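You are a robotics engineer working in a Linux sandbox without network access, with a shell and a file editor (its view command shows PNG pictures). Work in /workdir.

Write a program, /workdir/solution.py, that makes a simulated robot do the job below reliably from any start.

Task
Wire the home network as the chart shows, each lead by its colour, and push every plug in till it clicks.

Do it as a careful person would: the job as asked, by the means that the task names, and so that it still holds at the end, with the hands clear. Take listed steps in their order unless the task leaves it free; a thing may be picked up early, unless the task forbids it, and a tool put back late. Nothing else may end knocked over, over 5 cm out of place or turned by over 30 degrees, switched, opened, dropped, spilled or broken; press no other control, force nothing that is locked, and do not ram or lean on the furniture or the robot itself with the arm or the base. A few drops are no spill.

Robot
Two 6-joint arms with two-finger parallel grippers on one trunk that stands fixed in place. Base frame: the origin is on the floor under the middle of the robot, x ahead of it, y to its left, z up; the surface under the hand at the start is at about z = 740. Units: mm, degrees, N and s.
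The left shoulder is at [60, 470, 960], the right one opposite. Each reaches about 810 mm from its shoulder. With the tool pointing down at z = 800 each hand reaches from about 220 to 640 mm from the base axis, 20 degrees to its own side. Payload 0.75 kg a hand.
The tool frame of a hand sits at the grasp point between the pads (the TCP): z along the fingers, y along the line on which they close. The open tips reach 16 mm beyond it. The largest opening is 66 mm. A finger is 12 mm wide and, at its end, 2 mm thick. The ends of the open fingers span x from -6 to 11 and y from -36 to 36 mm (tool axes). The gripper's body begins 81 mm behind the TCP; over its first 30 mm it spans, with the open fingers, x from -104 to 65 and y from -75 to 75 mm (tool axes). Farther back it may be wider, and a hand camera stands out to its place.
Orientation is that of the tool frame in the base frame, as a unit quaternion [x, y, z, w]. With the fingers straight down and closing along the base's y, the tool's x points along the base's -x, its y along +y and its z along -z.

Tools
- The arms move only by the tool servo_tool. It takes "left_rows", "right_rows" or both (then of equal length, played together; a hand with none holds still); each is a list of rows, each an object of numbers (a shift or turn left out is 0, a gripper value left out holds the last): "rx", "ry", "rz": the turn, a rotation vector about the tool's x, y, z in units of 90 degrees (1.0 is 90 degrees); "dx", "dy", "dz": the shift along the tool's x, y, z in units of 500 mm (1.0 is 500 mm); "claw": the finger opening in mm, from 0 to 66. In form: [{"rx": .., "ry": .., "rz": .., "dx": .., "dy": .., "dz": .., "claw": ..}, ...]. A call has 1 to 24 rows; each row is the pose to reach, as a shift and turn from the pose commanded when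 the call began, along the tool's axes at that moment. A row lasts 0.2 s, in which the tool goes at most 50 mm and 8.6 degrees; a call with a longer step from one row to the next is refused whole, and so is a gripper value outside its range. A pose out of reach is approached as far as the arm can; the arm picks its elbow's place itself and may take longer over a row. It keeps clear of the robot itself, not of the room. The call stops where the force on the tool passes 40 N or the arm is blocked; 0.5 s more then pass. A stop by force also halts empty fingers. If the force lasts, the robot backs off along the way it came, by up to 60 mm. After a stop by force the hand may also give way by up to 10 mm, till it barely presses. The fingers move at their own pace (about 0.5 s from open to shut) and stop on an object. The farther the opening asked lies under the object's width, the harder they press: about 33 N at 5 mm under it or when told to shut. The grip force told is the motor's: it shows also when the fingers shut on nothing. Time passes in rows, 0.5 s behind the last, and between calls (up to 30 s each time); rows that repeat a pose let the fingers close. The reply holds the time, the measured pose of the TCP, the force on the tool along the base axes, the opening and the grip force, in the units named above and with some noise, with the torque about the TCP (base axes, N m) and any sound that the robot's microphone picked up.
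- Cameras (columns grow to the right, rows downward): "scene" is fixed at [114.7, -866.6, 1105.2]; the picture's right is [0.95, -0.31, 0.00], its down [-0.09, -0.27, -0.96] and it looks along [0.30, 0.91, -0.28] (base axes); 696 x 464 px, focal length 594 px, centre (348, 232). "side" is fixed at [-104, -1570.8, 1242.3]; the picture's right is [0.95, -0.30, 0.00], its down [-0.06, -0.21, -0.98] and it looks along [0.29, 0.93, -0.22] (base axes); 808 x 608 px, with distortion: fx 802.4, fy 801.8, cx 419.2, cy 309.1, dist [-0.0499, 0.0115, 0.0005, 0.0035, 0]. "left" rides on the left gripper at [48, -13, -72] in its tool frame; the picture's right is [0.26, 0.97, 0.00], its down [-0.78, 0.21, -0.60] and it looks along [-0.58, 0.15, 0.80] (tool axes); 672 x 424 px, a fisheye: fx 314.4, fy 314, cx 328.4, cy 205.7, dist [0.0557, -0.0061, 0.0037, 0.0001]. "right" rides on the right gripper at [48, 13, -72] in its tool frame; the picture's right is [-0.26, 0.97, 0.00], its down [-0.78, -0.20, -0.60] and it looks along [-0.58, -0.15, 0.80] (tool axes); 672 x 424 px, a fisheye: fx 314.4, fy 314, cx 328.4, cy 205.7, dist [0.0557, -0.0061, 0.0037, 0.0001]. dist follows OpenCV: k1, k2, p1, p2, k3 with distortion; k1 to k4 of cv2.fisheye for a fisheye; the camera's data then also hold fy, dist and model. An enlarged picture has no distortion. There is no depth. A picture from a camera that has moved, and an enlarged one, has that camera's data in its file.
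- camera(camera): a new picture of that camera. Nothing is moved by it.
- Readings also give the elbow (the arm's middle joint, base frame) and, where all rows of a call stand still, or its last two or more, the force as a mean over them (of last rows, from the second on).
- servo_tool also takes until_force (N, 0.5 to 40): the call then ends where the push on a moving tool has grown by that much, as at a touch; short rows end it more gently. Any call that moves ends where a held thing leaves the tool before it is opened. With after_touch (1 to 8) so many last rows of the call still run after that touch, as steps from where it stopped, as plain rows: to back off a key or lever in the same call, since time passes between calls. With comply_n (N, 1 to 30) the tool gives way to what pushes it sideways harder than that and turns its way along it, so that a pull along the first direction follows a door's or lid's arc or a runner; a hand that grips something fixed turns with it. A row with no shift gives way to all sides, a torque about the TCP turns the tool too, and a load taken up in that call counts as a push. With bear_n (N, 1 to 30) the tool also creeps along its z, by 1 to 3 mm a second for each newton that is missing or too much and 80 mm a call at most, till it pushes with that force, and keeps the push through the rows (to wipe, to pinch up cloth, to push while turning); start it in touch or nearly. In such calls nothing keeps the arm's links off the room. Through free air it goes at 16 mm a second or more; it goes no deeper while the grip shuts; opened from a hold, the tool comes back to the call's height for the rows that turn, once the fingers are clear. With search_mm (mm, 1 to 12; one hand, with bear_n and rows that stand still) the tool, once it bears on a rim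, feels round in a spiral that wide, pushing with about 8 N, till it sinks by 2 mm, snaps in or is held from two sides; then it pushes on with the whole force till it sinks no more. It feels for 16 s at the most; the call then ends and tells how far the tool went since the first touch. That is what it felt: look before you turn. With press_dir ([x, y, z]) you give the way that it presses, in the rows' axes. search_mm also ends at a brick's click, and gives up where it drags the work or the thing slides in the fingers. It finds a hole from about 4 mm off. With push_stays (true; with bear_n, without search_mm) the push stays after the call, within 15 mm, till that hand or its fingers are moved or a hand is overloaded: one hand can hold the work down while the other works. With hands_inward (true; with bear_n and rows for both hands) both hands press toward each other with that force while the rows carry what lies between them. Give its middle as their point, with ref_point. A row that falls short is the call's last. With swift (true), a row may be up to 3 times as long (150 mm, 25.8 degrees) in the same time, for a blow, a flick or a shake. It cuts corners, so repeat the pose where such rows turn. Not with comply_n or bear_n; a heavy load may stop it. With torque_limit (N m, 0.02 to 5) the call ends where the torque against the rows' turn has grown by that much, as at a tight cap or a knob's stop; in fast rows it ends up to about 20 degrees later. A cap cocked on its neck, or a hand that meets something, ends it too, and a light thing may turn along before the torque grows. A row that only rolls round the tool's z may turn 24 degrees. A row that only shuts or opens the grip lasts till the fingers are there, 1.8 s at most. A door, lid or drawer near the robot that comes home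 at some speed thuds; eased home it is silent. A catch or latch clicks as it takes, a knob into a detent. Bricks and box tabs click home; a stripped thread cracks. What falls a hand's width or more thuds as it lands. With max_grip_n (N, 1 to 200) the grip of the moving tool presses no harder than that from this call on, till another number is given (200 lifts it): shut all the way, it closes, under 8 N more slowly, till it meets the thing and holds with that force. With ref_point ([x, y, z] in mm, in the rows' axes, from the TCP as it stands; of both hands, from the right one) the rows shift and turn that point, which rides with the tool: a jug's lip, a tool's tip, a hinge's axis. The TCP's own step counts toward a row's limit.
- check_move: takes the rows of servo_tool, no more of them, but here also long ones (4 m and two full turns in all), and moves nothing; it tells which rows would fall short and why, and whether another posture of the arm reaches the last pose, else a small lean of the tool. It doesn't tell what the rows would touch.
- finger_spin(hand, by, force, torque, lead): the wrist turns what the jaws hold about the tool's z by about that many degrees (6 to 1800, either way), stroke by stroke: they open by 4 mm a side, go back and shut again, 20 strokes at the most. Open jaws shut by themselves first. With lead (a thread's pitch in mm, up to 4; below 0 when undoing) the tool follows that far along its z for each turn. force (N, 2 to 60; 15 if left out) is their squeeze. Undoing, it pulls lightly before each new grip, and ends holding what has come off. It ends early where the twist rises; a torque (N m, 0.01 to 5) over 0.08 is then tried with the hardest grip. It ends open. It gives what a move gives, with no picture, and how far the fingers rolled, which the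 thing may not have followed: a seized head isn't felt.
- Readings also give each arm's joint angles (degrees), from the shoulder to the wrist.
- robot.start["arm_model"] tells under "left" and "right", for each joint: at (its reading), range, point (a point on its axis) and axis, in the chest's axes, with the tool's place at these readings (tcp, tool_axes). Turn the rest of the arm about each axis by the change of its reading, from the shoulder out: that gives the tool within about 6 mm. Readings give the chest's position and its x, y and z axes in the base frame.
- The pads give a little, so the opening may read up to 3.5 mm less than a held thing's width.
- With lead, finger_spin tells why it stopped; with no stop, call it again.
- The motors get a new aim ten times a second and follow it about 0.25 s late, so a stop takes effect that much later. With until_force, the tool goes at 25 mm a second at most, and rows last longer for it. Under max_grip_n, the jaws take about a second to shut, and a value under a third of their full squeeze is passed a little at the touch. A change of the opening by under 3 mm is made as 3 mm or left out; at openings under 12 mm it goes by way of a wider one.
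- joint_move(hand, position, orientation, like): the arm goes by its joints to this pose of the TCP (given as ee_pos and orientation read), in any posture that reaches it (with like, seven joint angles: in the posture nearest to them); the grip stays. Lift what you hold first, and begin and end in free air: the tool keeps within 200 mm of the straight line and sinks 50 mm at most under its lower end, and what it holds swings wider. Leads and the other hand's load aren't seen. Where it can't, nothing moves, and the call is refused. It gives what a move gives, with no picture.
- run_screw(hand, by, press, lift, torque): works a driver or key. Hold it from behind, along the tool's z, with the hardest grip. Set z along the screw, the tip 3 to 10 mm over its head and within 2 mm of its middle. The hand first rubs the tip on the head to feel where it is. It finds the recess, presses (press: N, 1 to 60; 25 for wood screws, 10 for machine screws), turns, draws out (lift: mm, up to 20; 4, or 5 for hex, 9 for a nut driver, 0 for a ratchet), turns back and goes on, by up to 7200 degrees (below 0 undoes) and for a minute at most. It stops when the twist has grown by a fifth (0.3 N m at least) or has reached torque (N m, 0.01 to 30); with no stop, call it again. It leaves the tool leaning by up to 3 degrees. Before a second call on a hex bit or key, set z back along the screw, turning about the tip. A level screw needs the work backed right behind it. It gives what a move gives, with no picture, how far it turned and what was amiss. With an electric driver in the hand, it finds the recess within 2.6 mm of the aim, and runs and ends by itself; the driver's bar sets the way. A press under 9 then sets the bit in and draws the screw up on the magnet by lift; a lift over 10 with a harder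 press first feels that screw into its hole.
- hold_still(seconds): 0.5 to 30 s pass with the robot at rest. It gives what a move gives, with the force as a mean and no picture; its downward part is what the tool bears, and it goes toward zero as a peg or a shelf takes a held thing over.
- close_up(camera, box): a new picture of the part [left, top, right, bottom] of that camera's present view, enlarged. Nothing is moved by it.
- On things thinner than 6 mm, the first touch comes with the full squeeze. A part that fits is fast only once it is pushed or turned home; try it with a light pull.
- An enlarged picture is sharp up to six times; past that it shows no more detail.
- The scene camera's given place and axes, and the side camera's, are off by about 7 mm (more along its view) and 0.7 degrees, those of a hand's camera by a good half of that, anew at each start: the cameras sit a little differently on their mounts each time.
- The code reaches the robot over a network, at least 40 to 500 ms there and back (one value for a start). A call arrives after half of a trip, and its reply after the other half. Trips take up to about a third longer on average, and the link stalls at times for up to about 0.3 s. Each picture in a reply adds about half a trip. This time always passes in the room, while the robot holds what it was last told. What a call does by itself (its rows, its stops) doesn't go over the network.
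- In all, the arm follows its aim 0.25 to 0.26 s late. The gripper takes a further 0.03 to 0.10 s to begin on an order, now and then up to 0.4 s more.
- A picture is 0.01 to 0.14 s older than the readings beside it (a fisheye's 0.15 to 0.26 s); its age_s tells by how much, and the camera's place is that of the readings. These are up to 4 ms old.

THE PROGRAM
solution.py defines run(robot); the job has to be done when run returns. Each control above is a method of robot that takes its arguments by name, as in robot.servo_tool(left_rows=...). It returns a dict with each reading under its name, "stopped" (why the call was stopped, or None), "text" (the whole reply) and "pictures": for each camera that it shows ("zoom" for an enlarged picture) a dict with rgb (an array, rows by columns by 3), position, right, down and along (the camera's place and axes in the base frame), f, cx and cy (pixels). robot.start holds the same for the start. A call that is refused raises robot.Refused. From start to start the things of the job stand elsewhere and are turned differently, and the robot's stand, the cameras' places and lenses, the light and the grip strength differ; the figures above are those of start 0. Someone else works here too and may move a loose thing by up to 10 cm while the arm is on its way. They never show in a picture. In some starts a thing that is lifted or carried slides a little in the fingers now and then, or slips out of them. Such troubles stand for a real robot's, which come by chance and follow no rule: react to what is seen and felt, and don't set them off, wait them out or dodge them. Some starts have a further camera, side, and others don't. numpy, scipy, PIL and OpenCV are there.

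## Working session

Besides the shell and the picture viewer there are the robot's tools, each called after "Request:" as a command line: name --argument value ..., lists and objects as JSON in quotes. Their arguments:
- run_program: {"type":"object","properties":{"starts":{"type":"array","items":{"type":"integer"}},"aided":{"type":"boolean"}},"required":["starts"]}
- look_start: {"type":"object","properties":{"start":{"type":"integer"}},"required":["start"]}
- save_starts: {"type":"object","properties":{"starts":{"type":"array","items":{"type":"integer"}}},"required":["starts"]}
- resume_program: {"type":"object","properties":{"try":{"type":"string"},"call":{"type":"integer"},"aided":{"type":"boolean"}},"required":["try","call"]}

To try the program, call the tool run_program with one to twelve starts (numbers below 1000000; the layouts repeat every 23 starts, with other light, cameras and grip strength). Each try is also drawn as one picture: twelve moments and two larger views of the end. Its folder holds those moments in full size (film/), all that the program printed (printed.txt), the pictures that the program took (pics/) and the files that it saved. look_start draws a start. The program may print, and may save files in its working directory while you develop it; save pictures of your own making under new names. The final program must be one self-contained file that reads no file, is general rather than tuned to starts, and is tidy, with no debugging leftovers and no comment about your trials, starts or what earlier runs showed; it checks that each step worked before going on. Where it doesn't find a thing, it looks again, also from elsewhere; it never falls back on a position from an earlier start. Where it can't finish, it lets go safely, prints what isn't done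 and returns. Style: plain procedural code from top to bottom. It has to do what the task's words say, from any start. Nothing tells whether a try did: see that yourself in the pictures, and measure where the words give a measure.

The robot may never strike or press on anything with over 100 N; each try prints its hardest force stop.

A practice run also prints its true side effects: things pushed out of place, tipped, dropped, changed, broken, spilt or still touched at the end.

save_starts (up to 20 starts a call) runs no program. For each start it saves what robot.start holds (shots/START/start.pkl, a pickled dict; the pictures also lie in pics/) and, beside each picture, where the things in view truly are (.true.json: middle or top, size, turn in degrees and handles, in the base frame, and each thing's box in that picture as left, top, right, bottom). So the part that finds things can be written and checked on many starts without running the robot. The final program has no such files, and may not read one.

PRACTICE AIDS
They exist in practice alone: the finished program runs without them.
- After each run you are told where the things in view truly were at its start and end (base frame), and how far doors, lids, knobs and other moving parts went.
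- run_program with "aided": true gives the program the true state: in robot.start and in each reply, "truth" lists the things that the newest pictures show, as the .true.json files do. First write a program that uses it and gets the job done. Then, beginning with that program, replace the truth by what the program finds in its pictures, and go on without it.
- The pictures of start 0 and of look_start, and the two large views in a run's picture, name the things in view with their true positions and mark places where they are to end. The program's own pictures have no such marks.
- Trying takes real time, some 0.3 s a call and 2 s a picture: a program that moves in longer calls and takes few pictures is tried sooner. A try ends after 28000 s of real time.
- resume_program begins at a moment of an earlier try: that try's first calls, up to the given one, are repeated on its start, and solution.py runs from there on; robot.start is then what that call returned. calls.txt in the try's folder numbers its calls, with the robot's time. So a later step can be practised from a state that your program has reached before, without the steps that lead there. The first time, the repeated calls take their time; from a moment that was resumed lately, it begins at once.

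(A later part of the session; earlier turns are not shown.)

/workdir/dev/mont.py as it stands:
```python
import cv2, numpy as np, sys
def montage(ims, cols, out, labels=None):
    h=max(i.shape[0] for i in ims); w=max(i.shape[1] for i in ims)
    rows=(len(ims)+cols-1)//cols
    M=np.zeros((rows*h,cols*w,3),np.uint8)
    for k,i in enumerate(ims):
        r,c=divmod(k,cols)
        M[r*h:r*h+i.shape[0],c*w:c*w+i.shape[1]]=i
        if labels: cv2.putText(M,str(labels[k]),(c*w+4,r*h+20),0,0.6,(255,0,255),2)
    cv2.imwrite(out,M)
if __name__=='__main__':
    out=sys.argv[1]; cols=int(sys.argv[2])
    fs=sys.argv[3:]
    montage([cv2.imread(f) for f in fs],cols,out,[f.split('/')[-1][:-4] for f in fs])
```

View /workdir/viz/a.png

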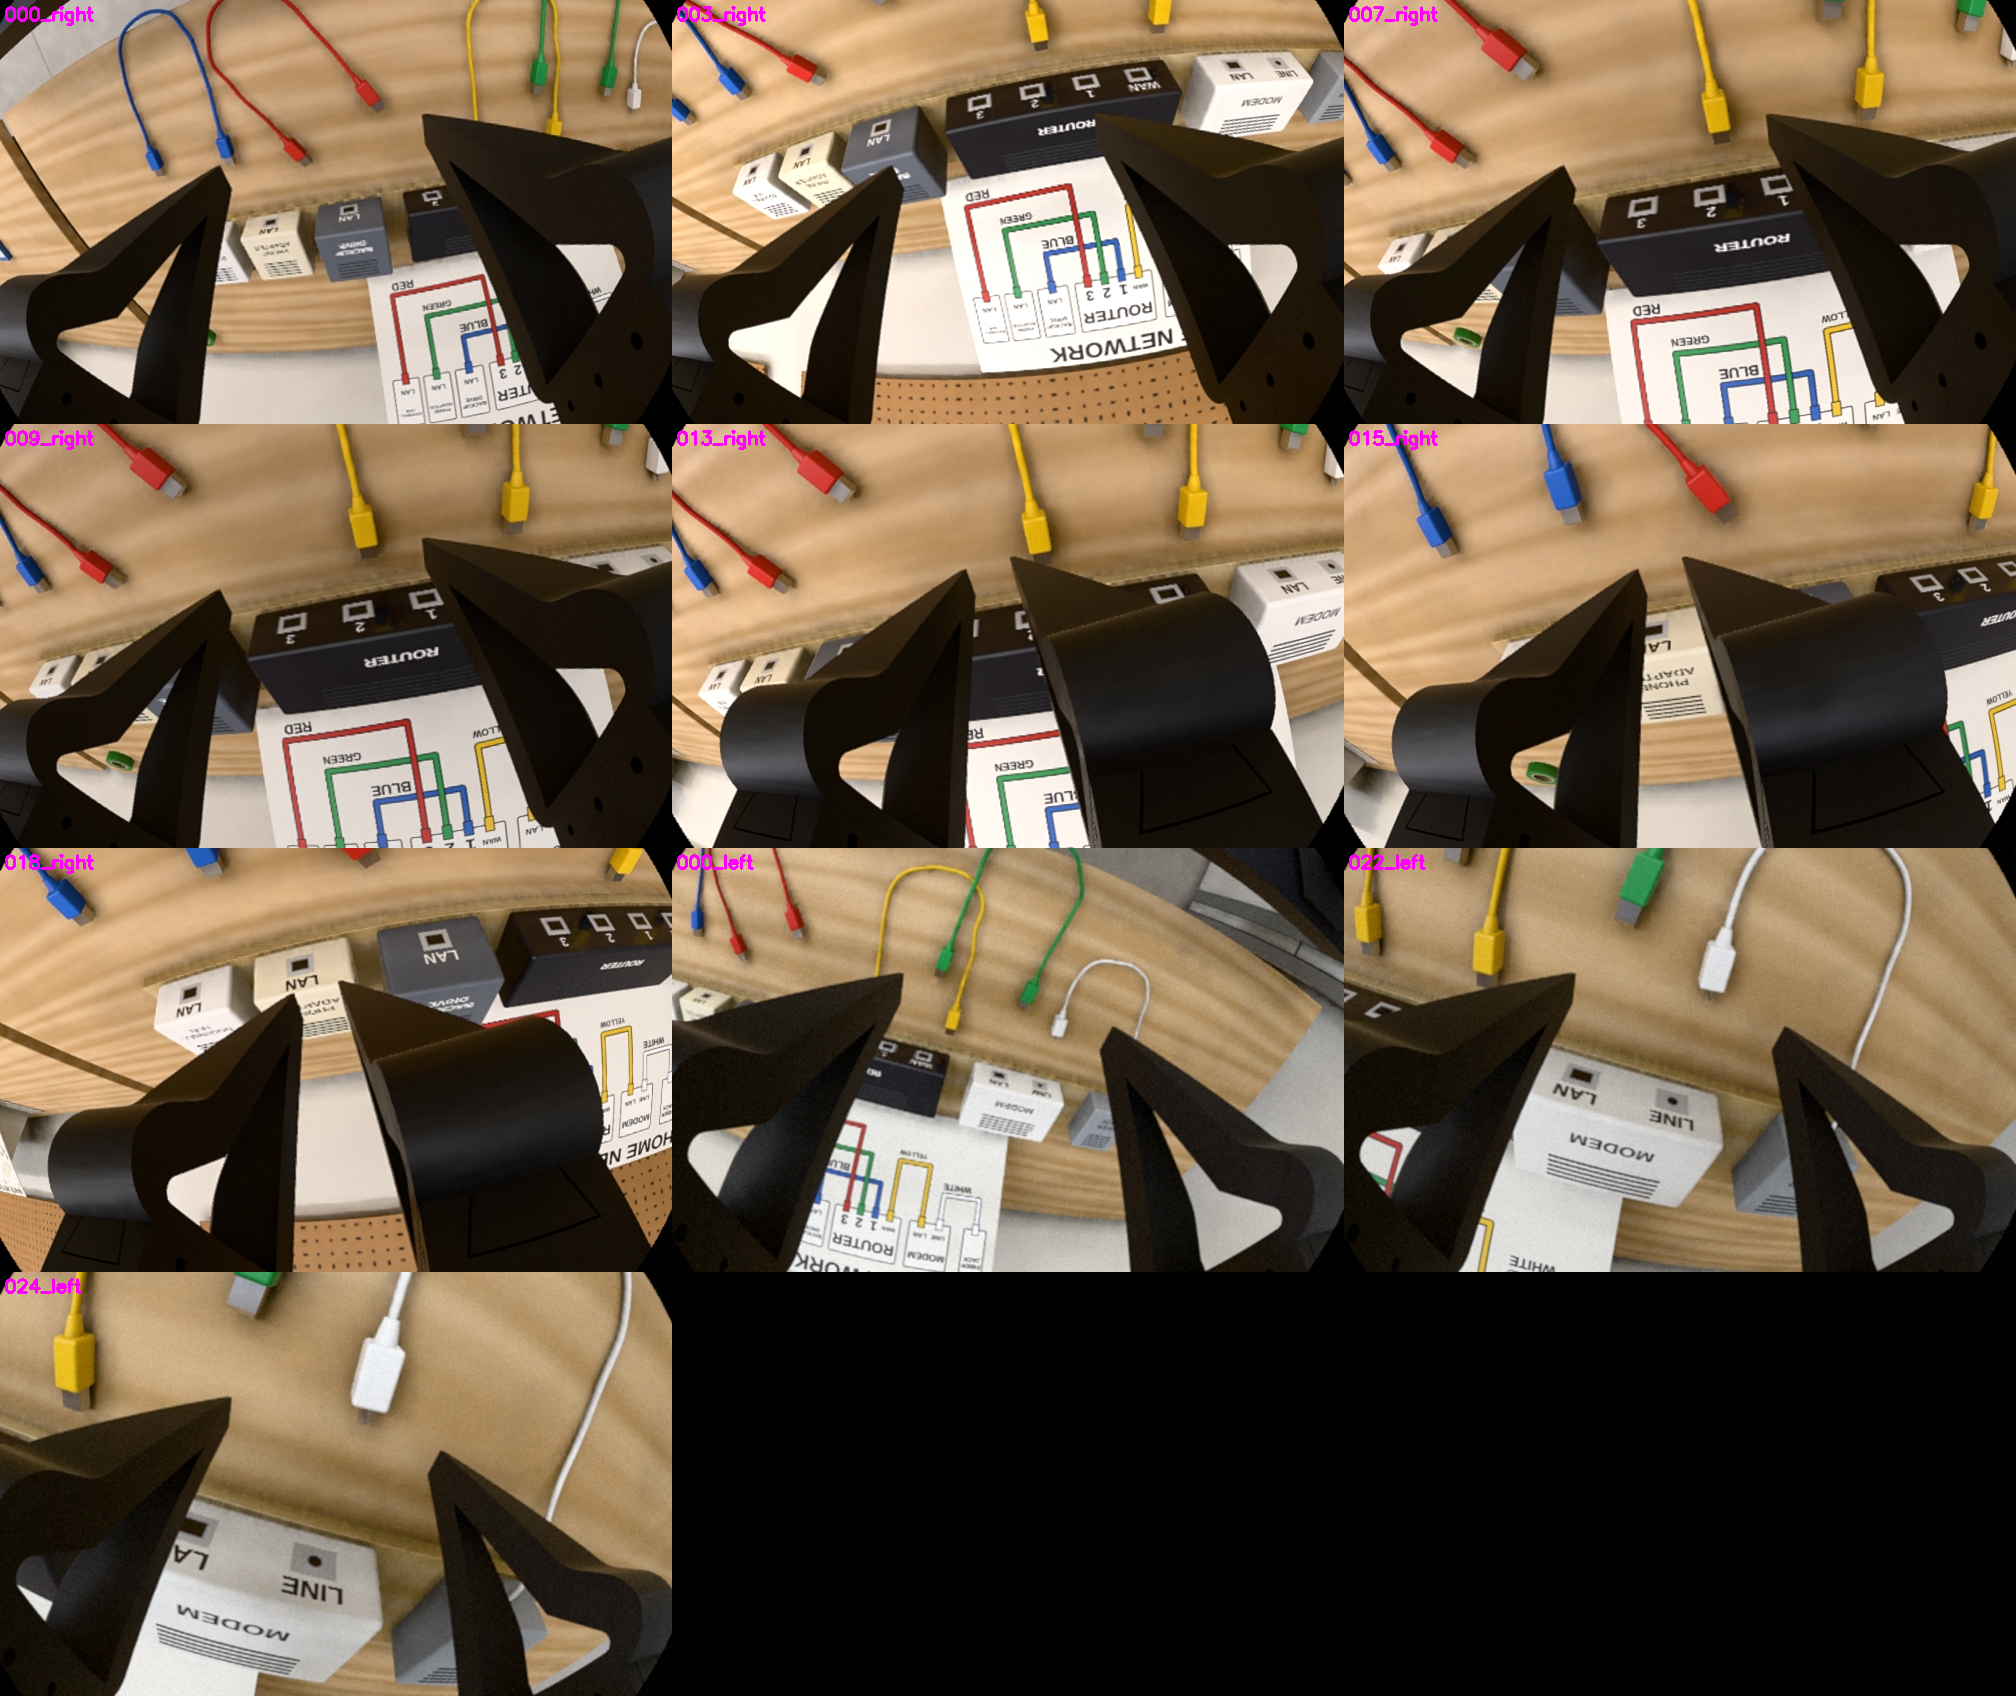

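View /workdir/viz/b.png

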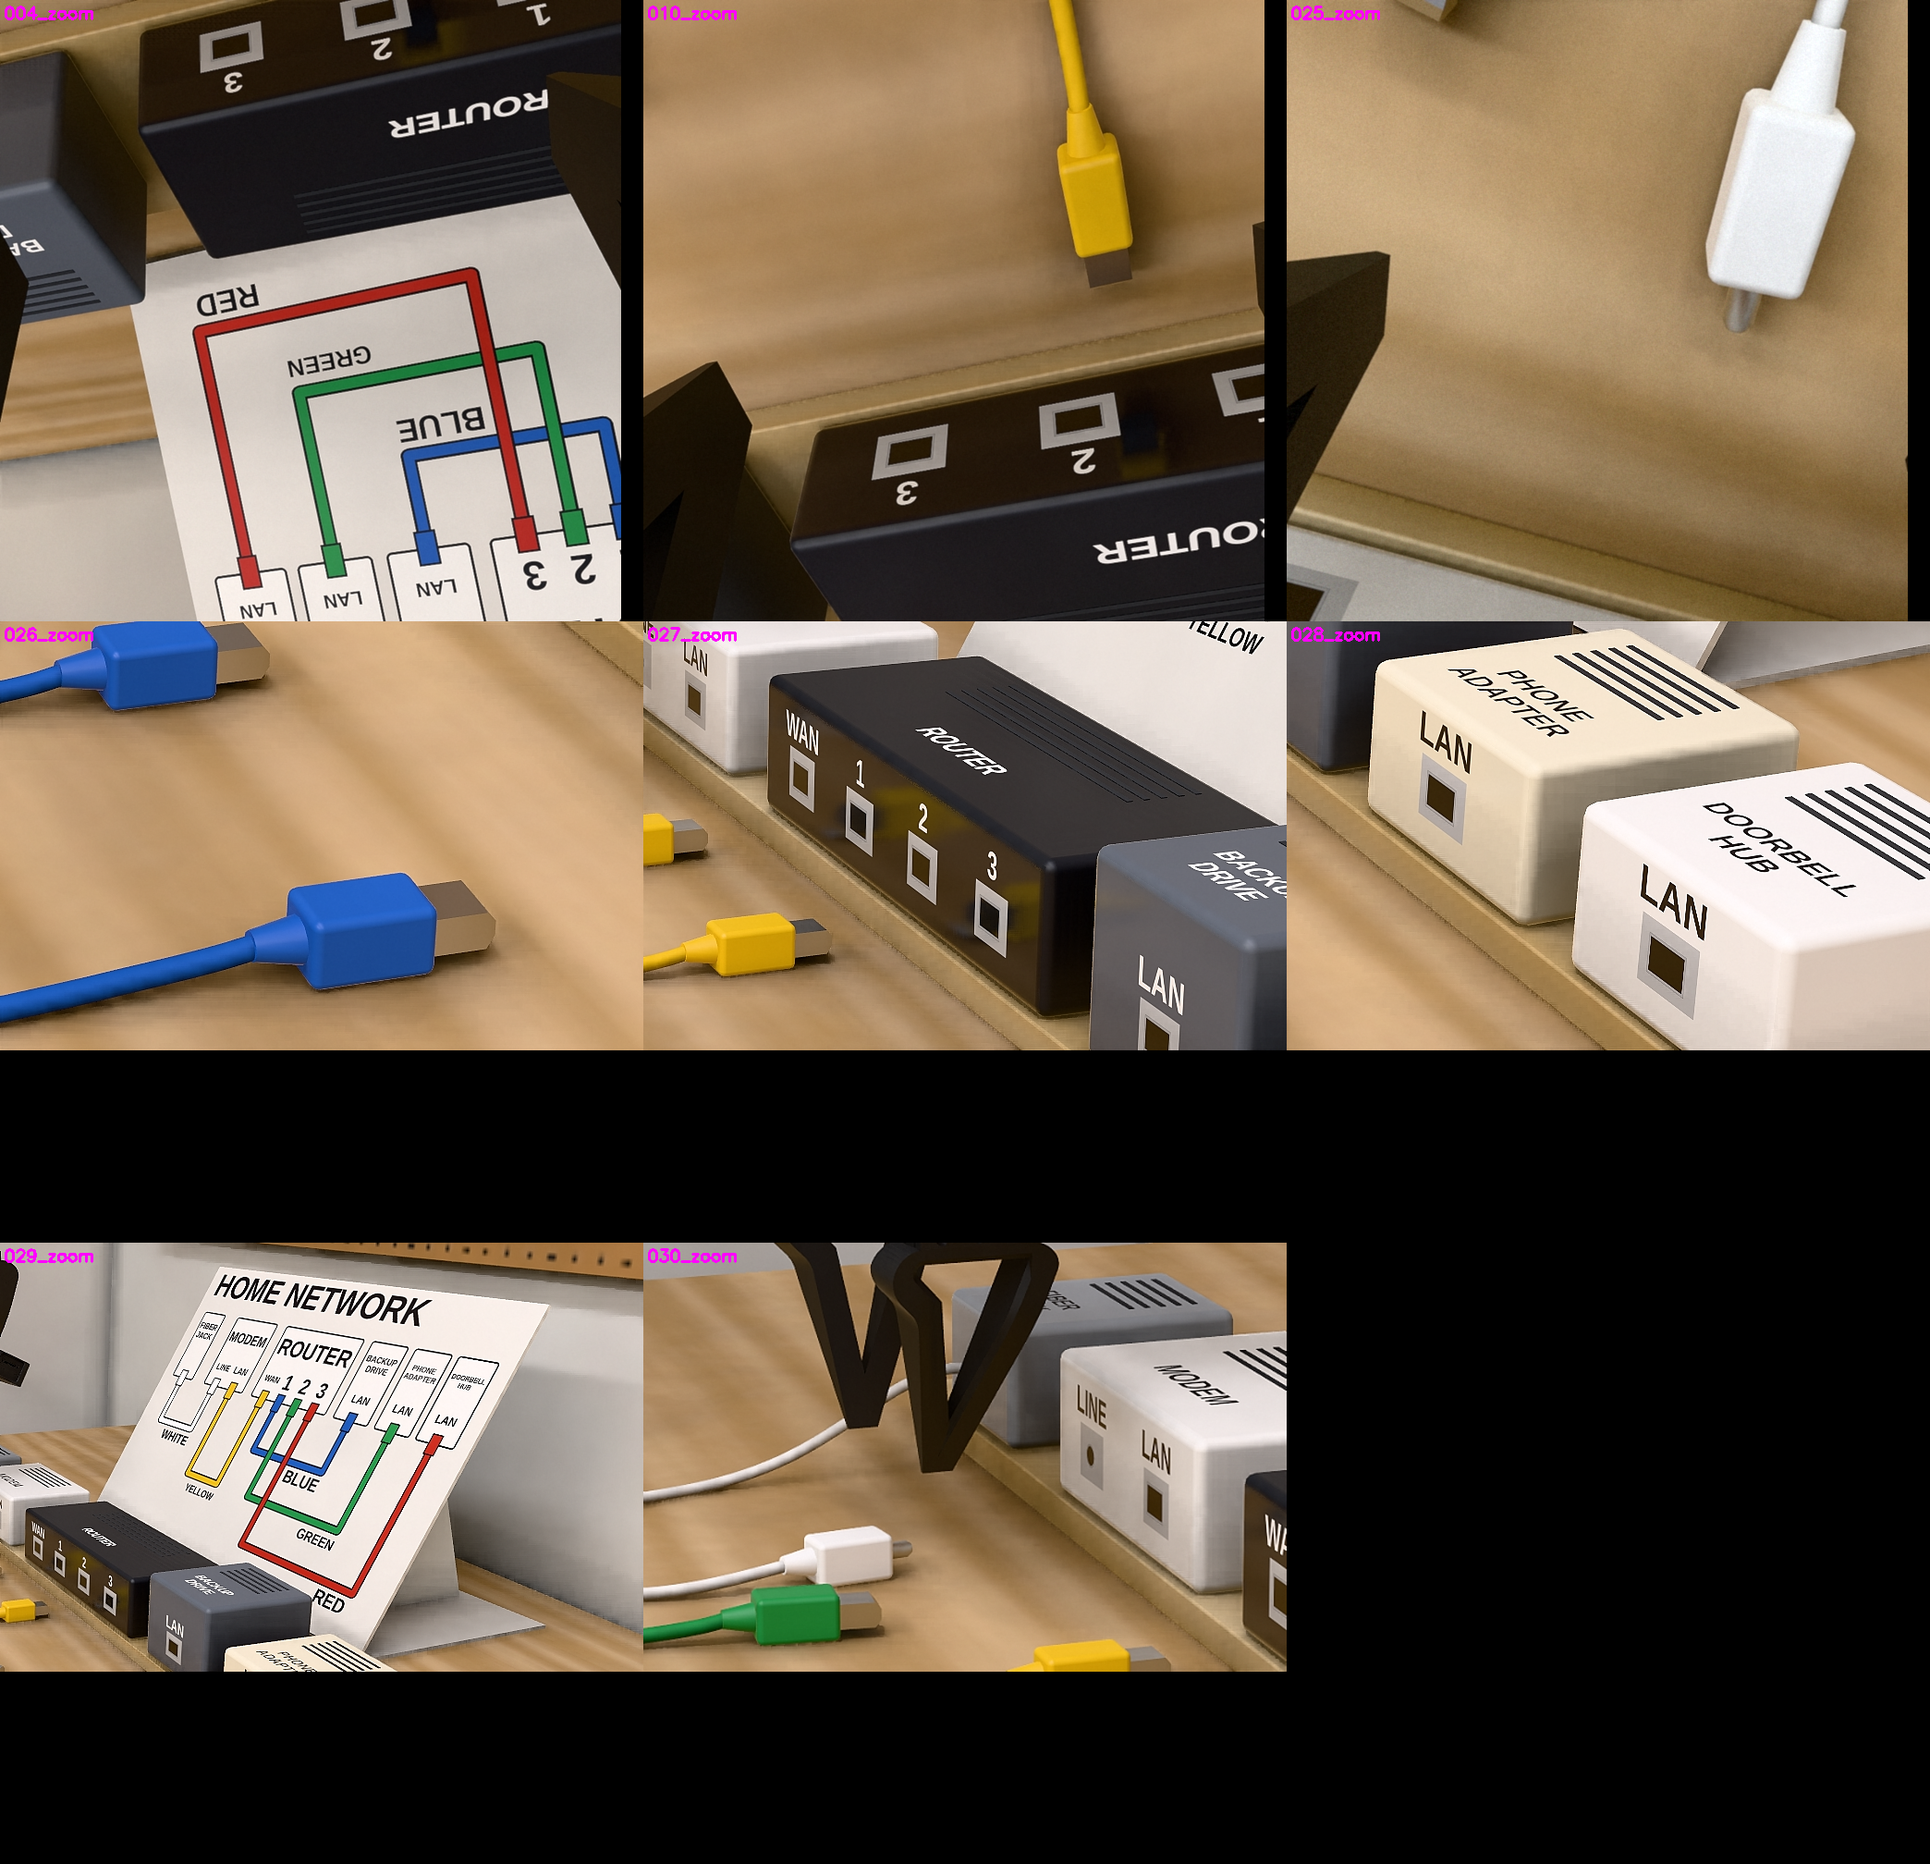

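```bash
cd /workdir; cat > dev/base.py <<'E'
import numpy as np, pickle, time, cv2
from scipy.spatial.transform import Rotation as Rot
np.set_printoptions(precision=2,suppress=True,linewidth=200)
D=np.diag([-1.,1,-1])
def ori(pitch=0,yaw=0,roll=0): return Rot.from_euler('z',yaw,degrees=True).as_matrix()@Rot.from_euler('x',roll,degrees=True).as_matrix()@Rot.from_euler('y',-pitch,degrees=True).as_matrix()@D
class X:
    def __init__(s,robot):
        s.r=robot; st=robot.start; s.last=st
        s.cmd={h:[np.array(st[h+'_ee_pos'],float),Rot.from_quat(st[h+'_orientation']).as_matrix()] for h in ('left','right')}
        s.log=[]
    def read(s,h):
        return np.array(s.last[h+'_ee_pos'],float),Rot.from_quat(s.last[h+'_orientation']).as_matrix()
    def move(s,h,p,R,claw=None,step=30,hold=2,quiet=False,**kw):
        p=np.array(p,float)
        p0,R0=s.cmd[h]
        d=R0.T@(p-p0); rv=Rot.from_matrix(R0.T@R).as_rotvec(degrees=True)
        n=int(max(1,np.ceil(np.linalg.norm(d)/step),np.ceil(np.linalg.norm(rv)/6)))
        n=min(n,24-hold)
        rows=[]
        for k in list(range(1,n+1))+[n]*hold:
            f=k/n
            r=dict(dx=d[0]*f/500,dy=d[1]*f/500,dz=d[2]*f/500,rx=rv[0]*f/90,ry=rv[1]*f/90,rz=rv[2]*f/90)
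            if claw is not None: r['claw']=claw
            rows.append(r)
        o=s.r.servo_tool(**{h+'_rows':rows},**kw); s.last=o
        s.cmd[h]=[p,R]
        Rm=Rot.from_quat(o[h+'_orientation']).as_matrix()
        extra=[l for l in o['text'].split('\n') if not l.startswith(('left','right','chest','time'))]
        if not quiet: print('move',h,p,'err',np.round(np.array(o[h+'_ee_pos'])-p,1),np.round(Rot.from_matrix(Rm@R.T).as_rotvec(degrees=True),2),'F',o[h+'_force'],'gap',o[h+'_finger_gap'],o[h+'_gripper_force'],o['stopped'],o['time'],extra)
        return o
    def pic(s,h,box=None,tag=None):
        o=s.r.camera(camera=h) if box is None else s.r.close_up(camera=h,box=[int(b) for b in box])
        p=dict(o['pictures'][h if box is None else 'zoom']); p['cam']=h; p['tag']=tag; p['truth']=o.get('truth'); p['zoom']=box
        p['read']={k:v for k,v in s.last.items() if k.startswith(('left_','right_'))}
        if h in s.cmd: p['cmd']=s.cmd[h]
        s.log.append(p)
        return p
    def save(s): pickle.dump(s.log,open('log.pkl','wb'))
E
cat dev/base.py - > solution.py <<'E'
def run(robot):
    x=X(robot)
    print(robot.start.get('truth'))
    x.move('left',[330,300,1000],D)
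    for p,pi in [([420,-330,830],35),([430,-250,830],35),([480,-250,800],35),([480,-150,800],35),([430,-120,830],35),([470,-50,800],35),([430,0,830],35),([360,0,860],35),([330,-150,900],35),([330,-150,920],15),([300,-150,950],0)]:
        x.move('right',p,ori(pi),hold=3); x.pic('right'); x.pic('right',[170,0,490,320])
    x.move('right',[330,-300,1000],D)
    for p,pi in [([360,50,860],35),([430,50,830],35),([480,100,800],35),([430,170,830],35),([480,240,800],35),([430,300,830],35),([330,200,900],35),([300,150,950],0)]:
        x.move('left',p,ori(pi),hold=3); x.pic('left'); x.pic('left',[170,0,490,320])
    x.pic('scene');x.pic('scene',[330,190,450,270]); x.pic('scene',[380,220,520,320]); x.pic('scene',[480,280,670,420])
    x.save()
E
```

```text
(no output)
```

Request:
run_program --starts '[0]' --aided true

```text
start 0: the program ran to its end; ended at 70 s after 63 calls; force stops 0; side effects: none; picture: runs/004_start0/film.png
truly, at the start (base frame, mm): yellow lead middle [361.0, 80.0, 743.0]; yellow plug middle [474.0, 135.0, 747.0], turned -90.0 degrees; yellow plug middle [474.0, 25.0, 747.0], turned -90.0 degrees; blue lead middle [301.0, -324.0, 743.0]; blue plug middle [418.0, -279.0, 747.0], turned -95.0 degrees; blue plug middle [409.0, -389.0, 747.0], turned -95.0 degrees; green lead middle [292.0, 174.0, 744.0]; green plug middle [409.0, 217.0, 747.0], turned -96.0 degrees; green plug middle [398.0, 107.0, 748.0], turned -96.0 degrees; red lead middle [318.0, -196.0, 743.0]; red plug middle [392.0, -96.0, 747.0], turned -63.0 degrees; red plug middle [443.0, -193.0, 747.0], turned -63.0 degrees; white lead middle [402.0, 345.0, 748.0]; white plug middle [440.0, 271.0, 747.0], turned -82.0 degrees
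truly, at the end (base frame, mm): yellow lead middle [361.0, 80.0, 743.0]; yellow plug middle [474.0, 135.0, 747.0], turned -90.0 degrees; yellow plug middle [474.0, 25.0, 747.0], turned -90.0 degrees; blue lead middle [301.0, -324.0, 743.0]; blue plug middle [418.0, -279.0, 747.0], turned -95.0 degrees; blue plug middle [409.0, -389.0, 747.0], turned -95.0 degrees; green lead middle [292.0, 174.0, 744.0]; green plug middle [409.0, 217.0, 747.0], turned -96.0 degrees; green plug middle [398.0, 107.0, 748.0], turned -96.0 degrees; red lead middle [318.0, -196.0, 743.0]; red plug middle [392.0, -96.0, 747.0], turned -63.0 degrees; red plug middle [443.0, -193.0, 747.0], turned -63.0 degrees; white lead middle [402.0, 345.0, 748.0]; white plug middle [440.0, 271.0, 747.0], turned -82.0 degrees
, 'size': [15.0, 15.0, 46.0], 'yaw': -82.0, 'tilt': 90, 'foot_top_z': [740.0, 755.0]}]
move left [ 330.  300. 1000.] err [-0.5 -1.5 -2.8] [0.   0.57 0.11] F [2.8, -3.1, 0.7] gap 65.9 0.1 None 2.3 []
move right [ 420. -330.  830.] err [1.2 2.7 3.8] [ 0.94 -0.38  0.06] F [-1.0, 0.3, 1.8] gap 65.9 0.0 None 6.0 []
move right [ 430. -250.  830.] err [-2.  -1.1  1.1] [0.69 0.2  0.1 ] F [-2.9, -1.4, 0.2] gap 65.9 0.1 None 9.0 []
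move right [ 480. -250.  800.] err [-2.3  0.2  1.2] [ 0.29  0.2  -0.15] F [-2.3, -1.0, 0.8] gap 65.9 0.0 None 11.8 []
move right [ 480. -150.  800.] err [-2.  -0.5  1.6] [ 0.36  0.2  -0.01] F [-1.1, -2.9, 0.5] gap 65.9 0.2 None 15.0 []
move right [ 430. -120.  830.] err [-1.1  0.  -8.9] [-0.43  0.56  0.22] F [2.7, 2.8, -2.3] gap 65.9 0.1 None 18.0 []
move right [470. -50. 800.] err [-0.1 -1.3  0.8] [ 0.29  0.2  -0.15] F [-2.4, -3.6, 1.2] gap 65.9 0.1 None 21.1 []
move right [430.   0. 830.] err [-0.9 -0.   3.5] [ 0.18 -0.02  0.18] F [-2.3, -3.6, -0.4] gap 65.9 0.1 None 24.1 []
move right [360.   0. 860.] err [ -0.8   0.5 -10.4] [-0.76  0.45  0.12] F [1.7, 4.6, -1.0] gap 65.9 0.0 None 27.1 []
move right [ 330. -150.  900.] err [-0.9  0.3 -4. ] [-0.47  0.34 -0.03] F [1.1, 2.6, -1.5] gap 65.9 0.1 None 30.7 []
move right [ 330. -150.  920.] err [-2.1 -0.5 -0.5] [-0.04 -0.06  0.34] F [-1.5, -1.2, -0.4] gap 65.9 0.1 None 33.9 []
move right [ 300. -150.  950.] err [-2.3 -1.3 -3.3] [-0.46  0.23  0.23] F [-0.6, -1.0, -1.6] gap 65.9 0.0 None 37.0 []
move right [ 330. -300. 1000.] err [ 1.9  2.3 -1.6] [0.23 0.23 0.  ] F [3.1, 2.5, 0.4] gap 65.9 0.0 None 40.4 []
move left [360.  50. 860.] err [0.2 1.1 2.1] [ 0.11 -0.02  0.03] F [-1.5, 3.3, 0.5] gap 65.9 0.0 None 43.8 []
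move left [430.  50. 830.] err [-1.   1.3  1.9] [ 0.26 -0.17  0.32] F [-1.6, 2.7, 0.4] gap 65.9 0.0 None 46.8 []
move left [480. 100. 800.] err [ 0.8 -2.8  4.9] [-0.72 -0.28  0.37] F [0.2, -0.7, 1.5] gap 65.9 0.1 None 49.8 []
move left [430. 170. 830.] err [-2.1 -1.8 -5.3] [ 0.62  0.45 -0.05] F [2.1, -2.7, -1.6] gap 65.9 0.1 None 53.0 []
move left [480. 240. 800.] err [ 1.5 -3.5  5.7] [-0.51 -0.38  0.08] F [-0.4, -0.4, 0.9] gap 65.9 0.1 None 56.3 []
move left [430. 300. 830.] err [-0.9 -3.2 -1.7] [-0.03  0.34  0.11] F [1.7, -1.0, -2.5] gap 65.9 0.0 None 59.3 []
move left [330. 200. 900.] err [-2.   2.4 -5.4] [ 0.62  0.31 -0.05] F [0.1, 0.6, -1.9] gap 65.9 0.0 None 62.9 []
move left [300. 150. 950.] err [-1.   2.2  1.3] [ 0.   -0.34  0.11] F [-1.8, 2.4, -1.3] gap 65.9 0.1 None 66.5 []
```

```bash
cd /workdir; python3 - <<'E'
import sys; sys.path.insert(0,'dev')
from mont import *
import pickle
L=pickle.load(open('runs/004_start0/log.pkl','rb'))
idx=[1,5,7,11,13,25,27,31,33]
montage([L[i]['rgb'][::-1,::-1,::-1] for i in idx],3,'viz/a.png',idx)
print(L[0]['truth'])
E
```

```text
[{'name': 'yellow lead', 'centre': [361.0, 80.0, 743.0], 'corners': [[310.0, 37.0, 742.0], [452.0, 25.0, 747.0], [451.0, 135.0, 747.0], [308.0, 123.0, 742.0]], 'top_z': 747.0}, {'name': 'yellow plug', 'centre': [474.0, 135.0, 747.0], 'size': [15.0, 15.0, 49.0], 'yaw': -90.0, 'tilt': 90, 'foot_top_z': [740.0, 755.0]}, {'name': 'yellow plug', 'centre': [474.0, 25.0, 747.0], 'size': [15.0, 15.0, 49.0], 'yaw': -90.0, 'tilt': 90, 'foot_top_z': [740.0, 755.0]}, {'name': 'blue lead', 'centre': [301.0, -324.0, 743.0], 'corners': [[386.0, -387.0, 747.0], [395.0, -277.0, 747.0], [243.0, -285.0, 742.0], [243.0, -357.0, 742.0]], 'top_z': 747.0}, {'name': 'blue plug', 'centre': [418.0, -279.0, 747.0], 'size':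 [15.0, 15.0, 49.0], 'yaw': -95.0, 'tilt': 90, 'foot_top_z': [740.0, 755.0]}, {'name': 'blue plug', 'centre': [409.0, -389.0, 747.0], 'size': [15.0, 15.0, 49.0], 'yaw': -95.0, 'tilt': 90, 'foot_top_z': [740.0, 755.0]}, {'name': 'green lead', 'centre': [292.0, 174.0, 744.0], 'corners': [[375.0, 109.0, 749.0], [387.0, 219.0, 747.0], [242.0, 216.0, 742.0], [239.0, 133.0, 745.0]], 'top_z': 749.0}, {'name': 'green plug', 'centre': [409.0, 217.0, 747.0], 'size': [15.0, 15.0, 49.0], 'yaw': -96.0, 'tilt': 90, 'foot_top_z': [740.0, 755.0]}, {'name': 'green plug', 'centre': [398.0, 107.0, 748.0], 'size': [15.0, 15.0, 49.0], 'yaw': -96.0, 'tilt': 88, 'foot_top_z': [739.0, 756.0]}, {'name': 'red lead', 'centre': [318.0, -196.0, 743.0], 'corners': [[292.0, -252.0, 742.0], [423.0, -204.0, 747.0], [372.0, -106.0, 747.0], [252.0, -182.0, 742.0]], 'top_z': 747.0}, {'name': 'red plug', 'centre': [392.0, -96.0, 747.0], 'size': [15.0, 15.0, 49.0], 'yaw': -63.0, 'tilt': 90, 'foot_top_z': [740.0, 755.0]}, {'name': 'red plug', 'centre': [443.0, -193.0, 747.0], 'size': [15.0, 15.0, 49.0], 'yaw': -63.0, 'tilt': 90, 'foot_top_z': [740.0, 755.0]}, {'name': 'white lead', 'centre': [402.0, 345.0, 748.0], 'corners': [[350.0, 278.0, 742.0], [527.0, 395.0, 773.0], [527.0, 395.0, 773.0], [340.0, 354.0, 742.0]], 'top_z': 775.0}, {'name': 'white plug', 'centre': [440.0, 271.0, 747.0], 'size': [15.0, 15.0, 46.0], 'yaw': -82.0, 'tilt': 90, 'foot_top_z': [740.0, 755.0]}]
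```

View /workdir/viz/a.png

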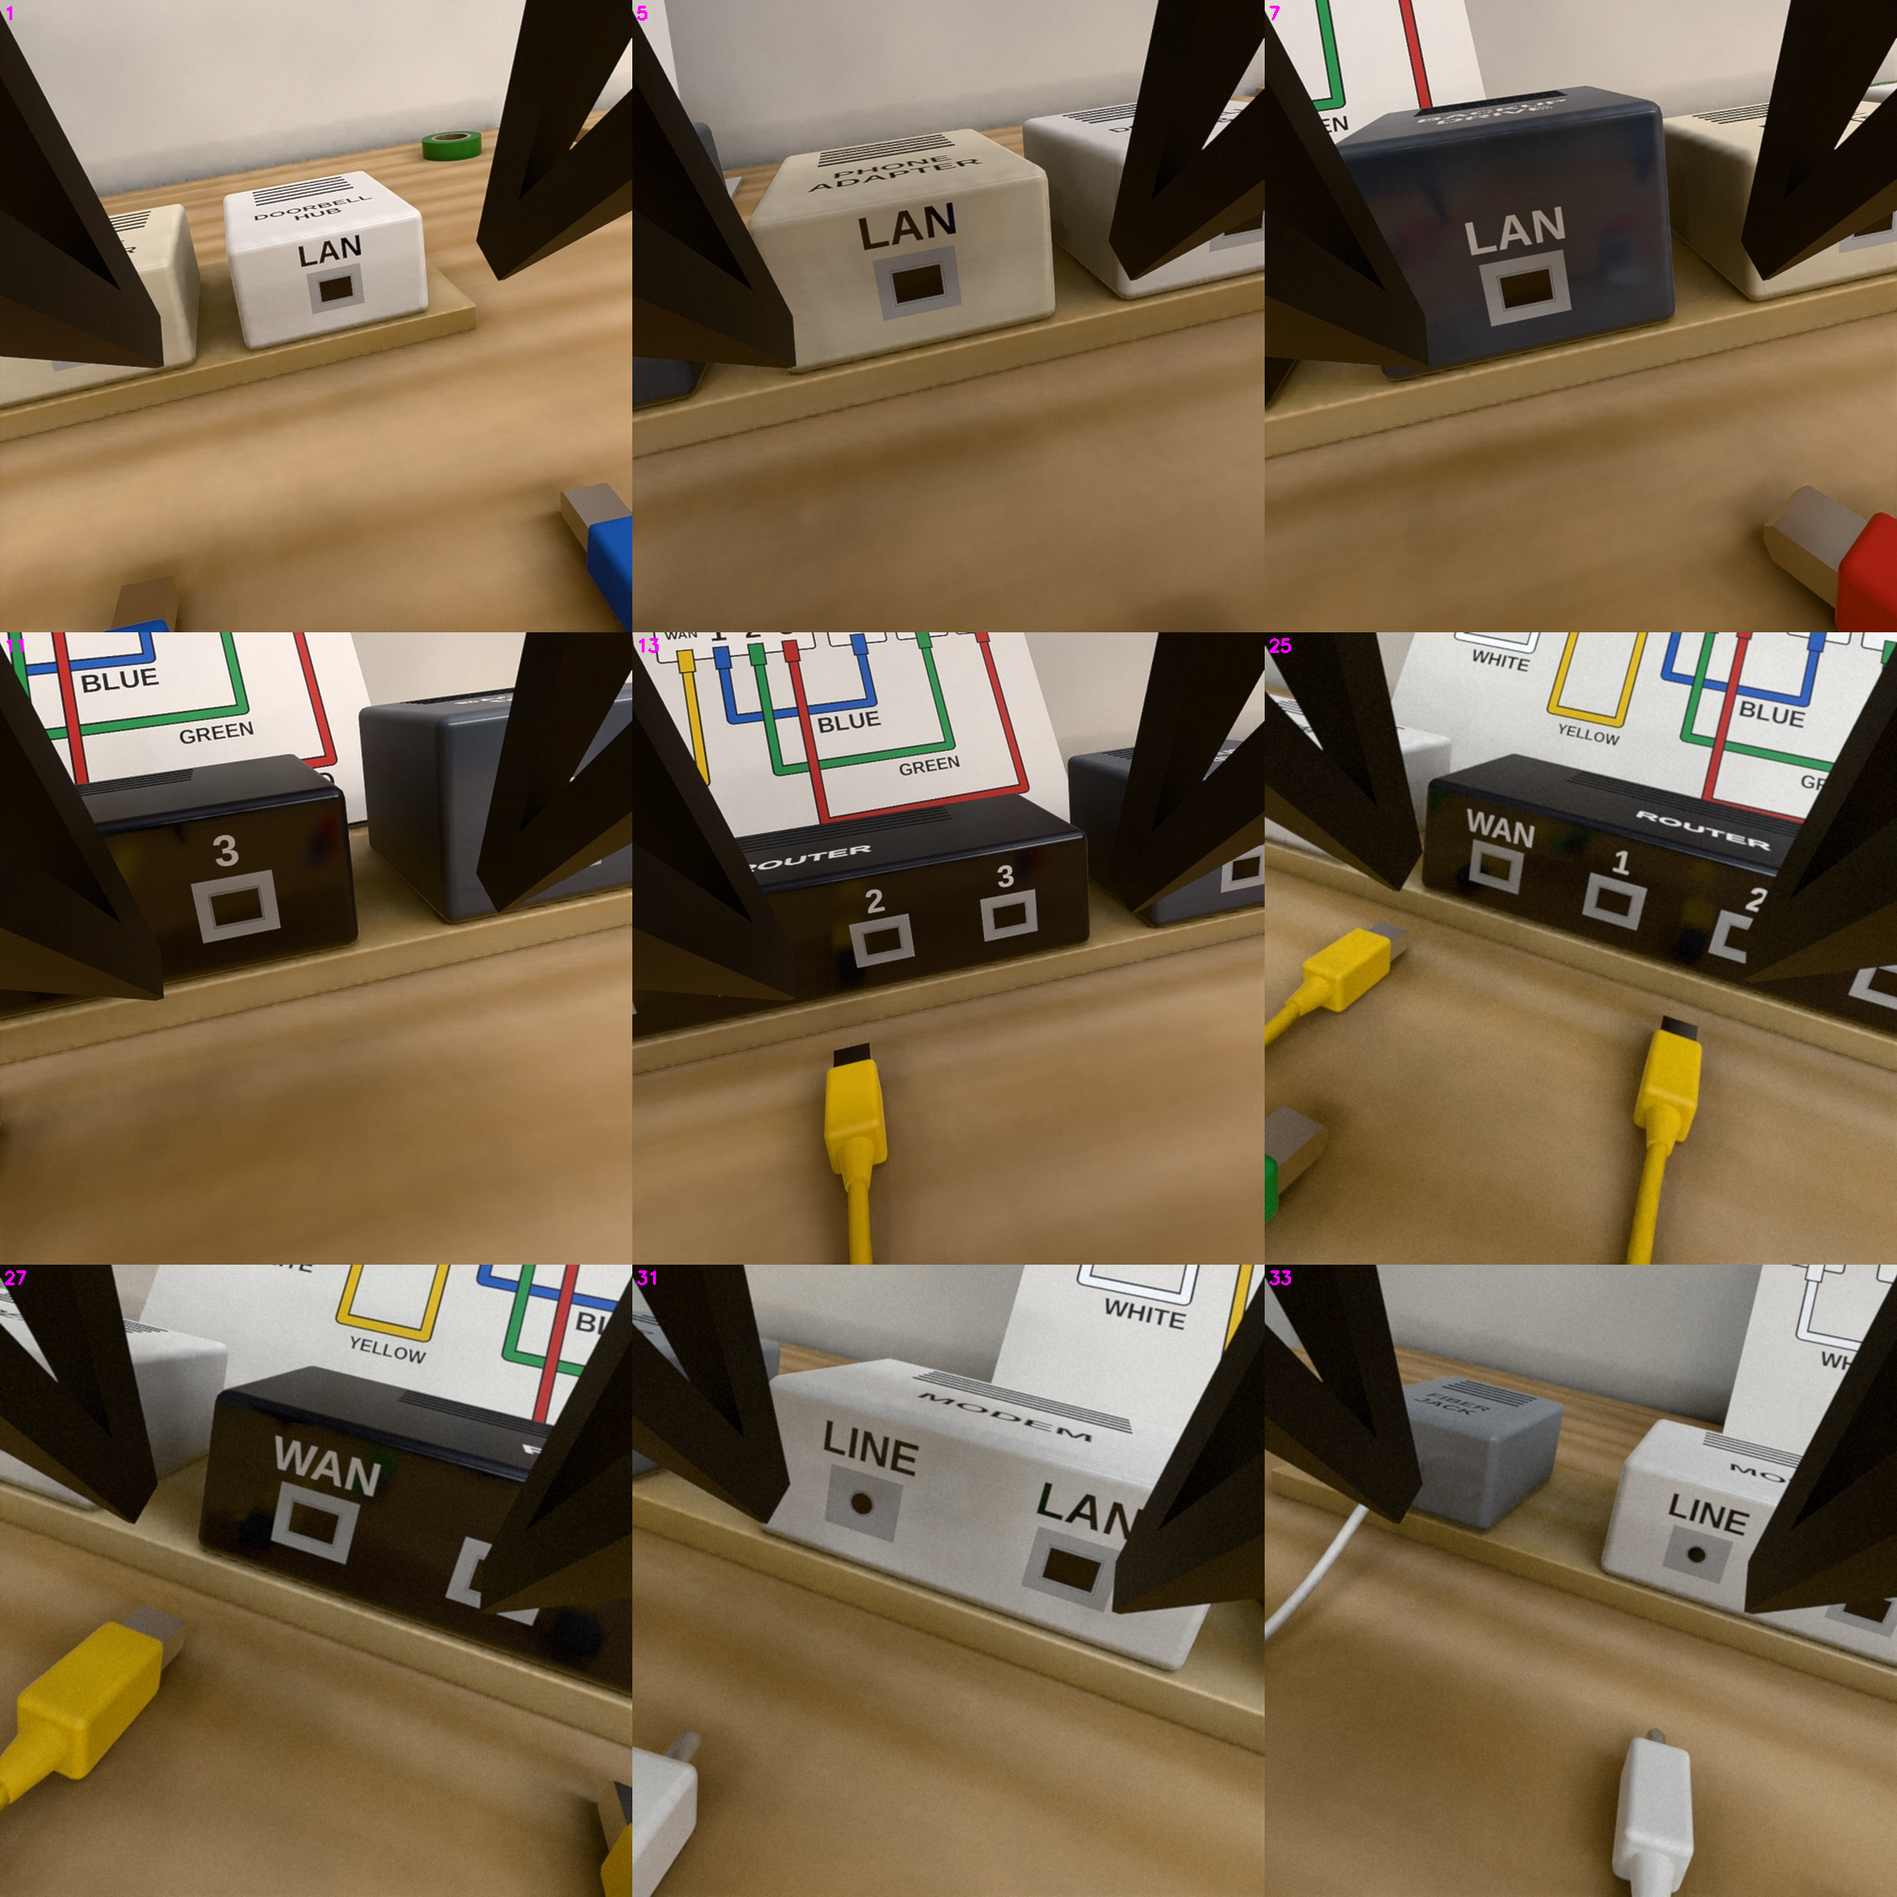

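```bash
cd /workdir; cat > dev/cam.py <<'E'
import numpy as np, cv2, pickle, json, glob
from scipy.spatial.transform import Rotation as Rot
np.set_printoptions(precision=2,suppress=True,linewidth=200)
def campose(p):
    R=np.array([p['right'],p['down'],p['along']],float).T
    u,_,vt=np.linalg.svd(R); return u@vt, np.array(p['position'],float)
def proj_c(p,Q):
    Q=np.asarray(Q,float)
    x,y,z=Q[...,0],Q[...,1],Q[...,2]
    m=p.get('model')
    if m=='fisheye':
        r=np.hypot(x,y)+1e-9; t=np.arctan2(r,z); k=p['dist']; t2=t*t
        s=t*(1+t2*(k[0]+t2*(k[1]+t2*(k[2]+t2*k[3]))))/r
        a,b=x*s,y*s
    else:
        z=np.maximum(z,1e-3); a,b=x/z,y/z
        if m=='radial':
            k1,k2,p1,p2,k3=p['dist']; r2=a*a+b*b; g=1+r2*(k1+r2*(k2+r2*k3))
            a,b=a*g+2*p1*a*b+p2*(r2+2*a*a), b*g+p1*(r2+2*b*b)+2*p2*a*b
    return np.stack([p['f']*a+p['cx'],p.get('fy',p['f'])*b+p['cy']],-1)
def proj(p,P,pose=None):
    R,t=pose or campose(p)
    return proj_c(p,(np.asarray(P,float)-t)@R)
def rays_c(p,uv):
    uv=np.asarray(uv,float)
    a=(uv[...,0]-p['cx'])/p['f']; b=(uv[...,1]-p['cy'])/p.get('fy',p['f'])
    if p.get('model')=='fisheye':
        r=np.hypot(a,b)+1e-9; t=r.copy(); k=p['dist']
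        for _ in range(12):
            t2=t*t; t=r/(1+t2*(k[0]+t2*(k[1]+t2*(k[2]+t2*k[3]))))
        return np.stack([a/r*np.sin(t),b/r*np.sin(t),np.cos(t)],-1)
    v=np.stack([a,b,np.ones_like(a)],-1); return v/np.linalg.norm(v,axis=-1,keepdims=True)
def rectify(p,O,U,V,w,h,pose=None):
    g=np.asarray(O,float)+np.arange(w)[None,:,None]*np.asarray(U,float)+np.arange(h)[:,None,None]*np.asarray(V,float)
    uv=proj(p,g,pose).astype(np.float32)
    return cv2.remap(p['rgb'],uv[...,0],uv[...,1],cv2.INTER_LINEAR)
def start(s): return pickle.load(open(f'/workdir/shots/{s}/start.pkl','rb'))
def truth(s):
    th={}
    for f in glob.glob(f'/workdir/shots/{s}/pics/*.true.json'):
        for t in json.load(open(f))['things']: th[(t['name'],tuple(t['centre']))]=t
    return list(th.values())
E
python3 - <<'E'
import sys; sys.path.insert(0,'dev')
from cam import *; from mont import *
L=pickle.load(open('runs/004_start0/log.pkl','rb'))
ims=[]
for i in [38,39,40,41,16,18,22,34]:
    im=rectify(L[i],[535,480,840],[0,-.5,0],[0,0,-.5],1800,240)[:,:,::-1].copy()
    for y in range(-400,480,50): cv2.putText(im,str(y),(int((480-y)*2),235),0,0.4,(255,0,255),1); cv2.line(im,(int((480-y)*2),215),(int((480-y)*2),240),(255,0,255))
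    ims.append(im)
montage(ims,1,'viz/a.png')
for i in (1,3,39): print({k:v for k,v in L[i].items() if k in('f','cx','cy','along','position')})
print({k:v for k,v in L[0].items() if k in('f','cx','cy','along','position')})
E
```

```text
{'position': array([ 340.9, -315.4,  864.5]), 'along': array([ 0.93, -0.15, -0.32]), 'f': 529.8, 'cx': 331.9, 'cy': 443.9}
{'position': array([ 348.1, -239.2,  862.5]), 'along': array([ 0.93, -0.15, -0.33]), 'f': 529.8, 'cx': 331.9, 'cy': 443.9}
{'position': array([ 114.7, -866.6, 1105.2]), 'along': array([ 0.3 ,  0.91, -0.28]), 'f': 3443.0, 'cx': 104.4, 'cy': 243.6}
{'position': array([ 341. , -315.4,  864.6]), 'along': array([ 0.93, -0.15, -0.32]), 'f': 314.4, 'cx': 328.4, 'cy': 205.7}
```

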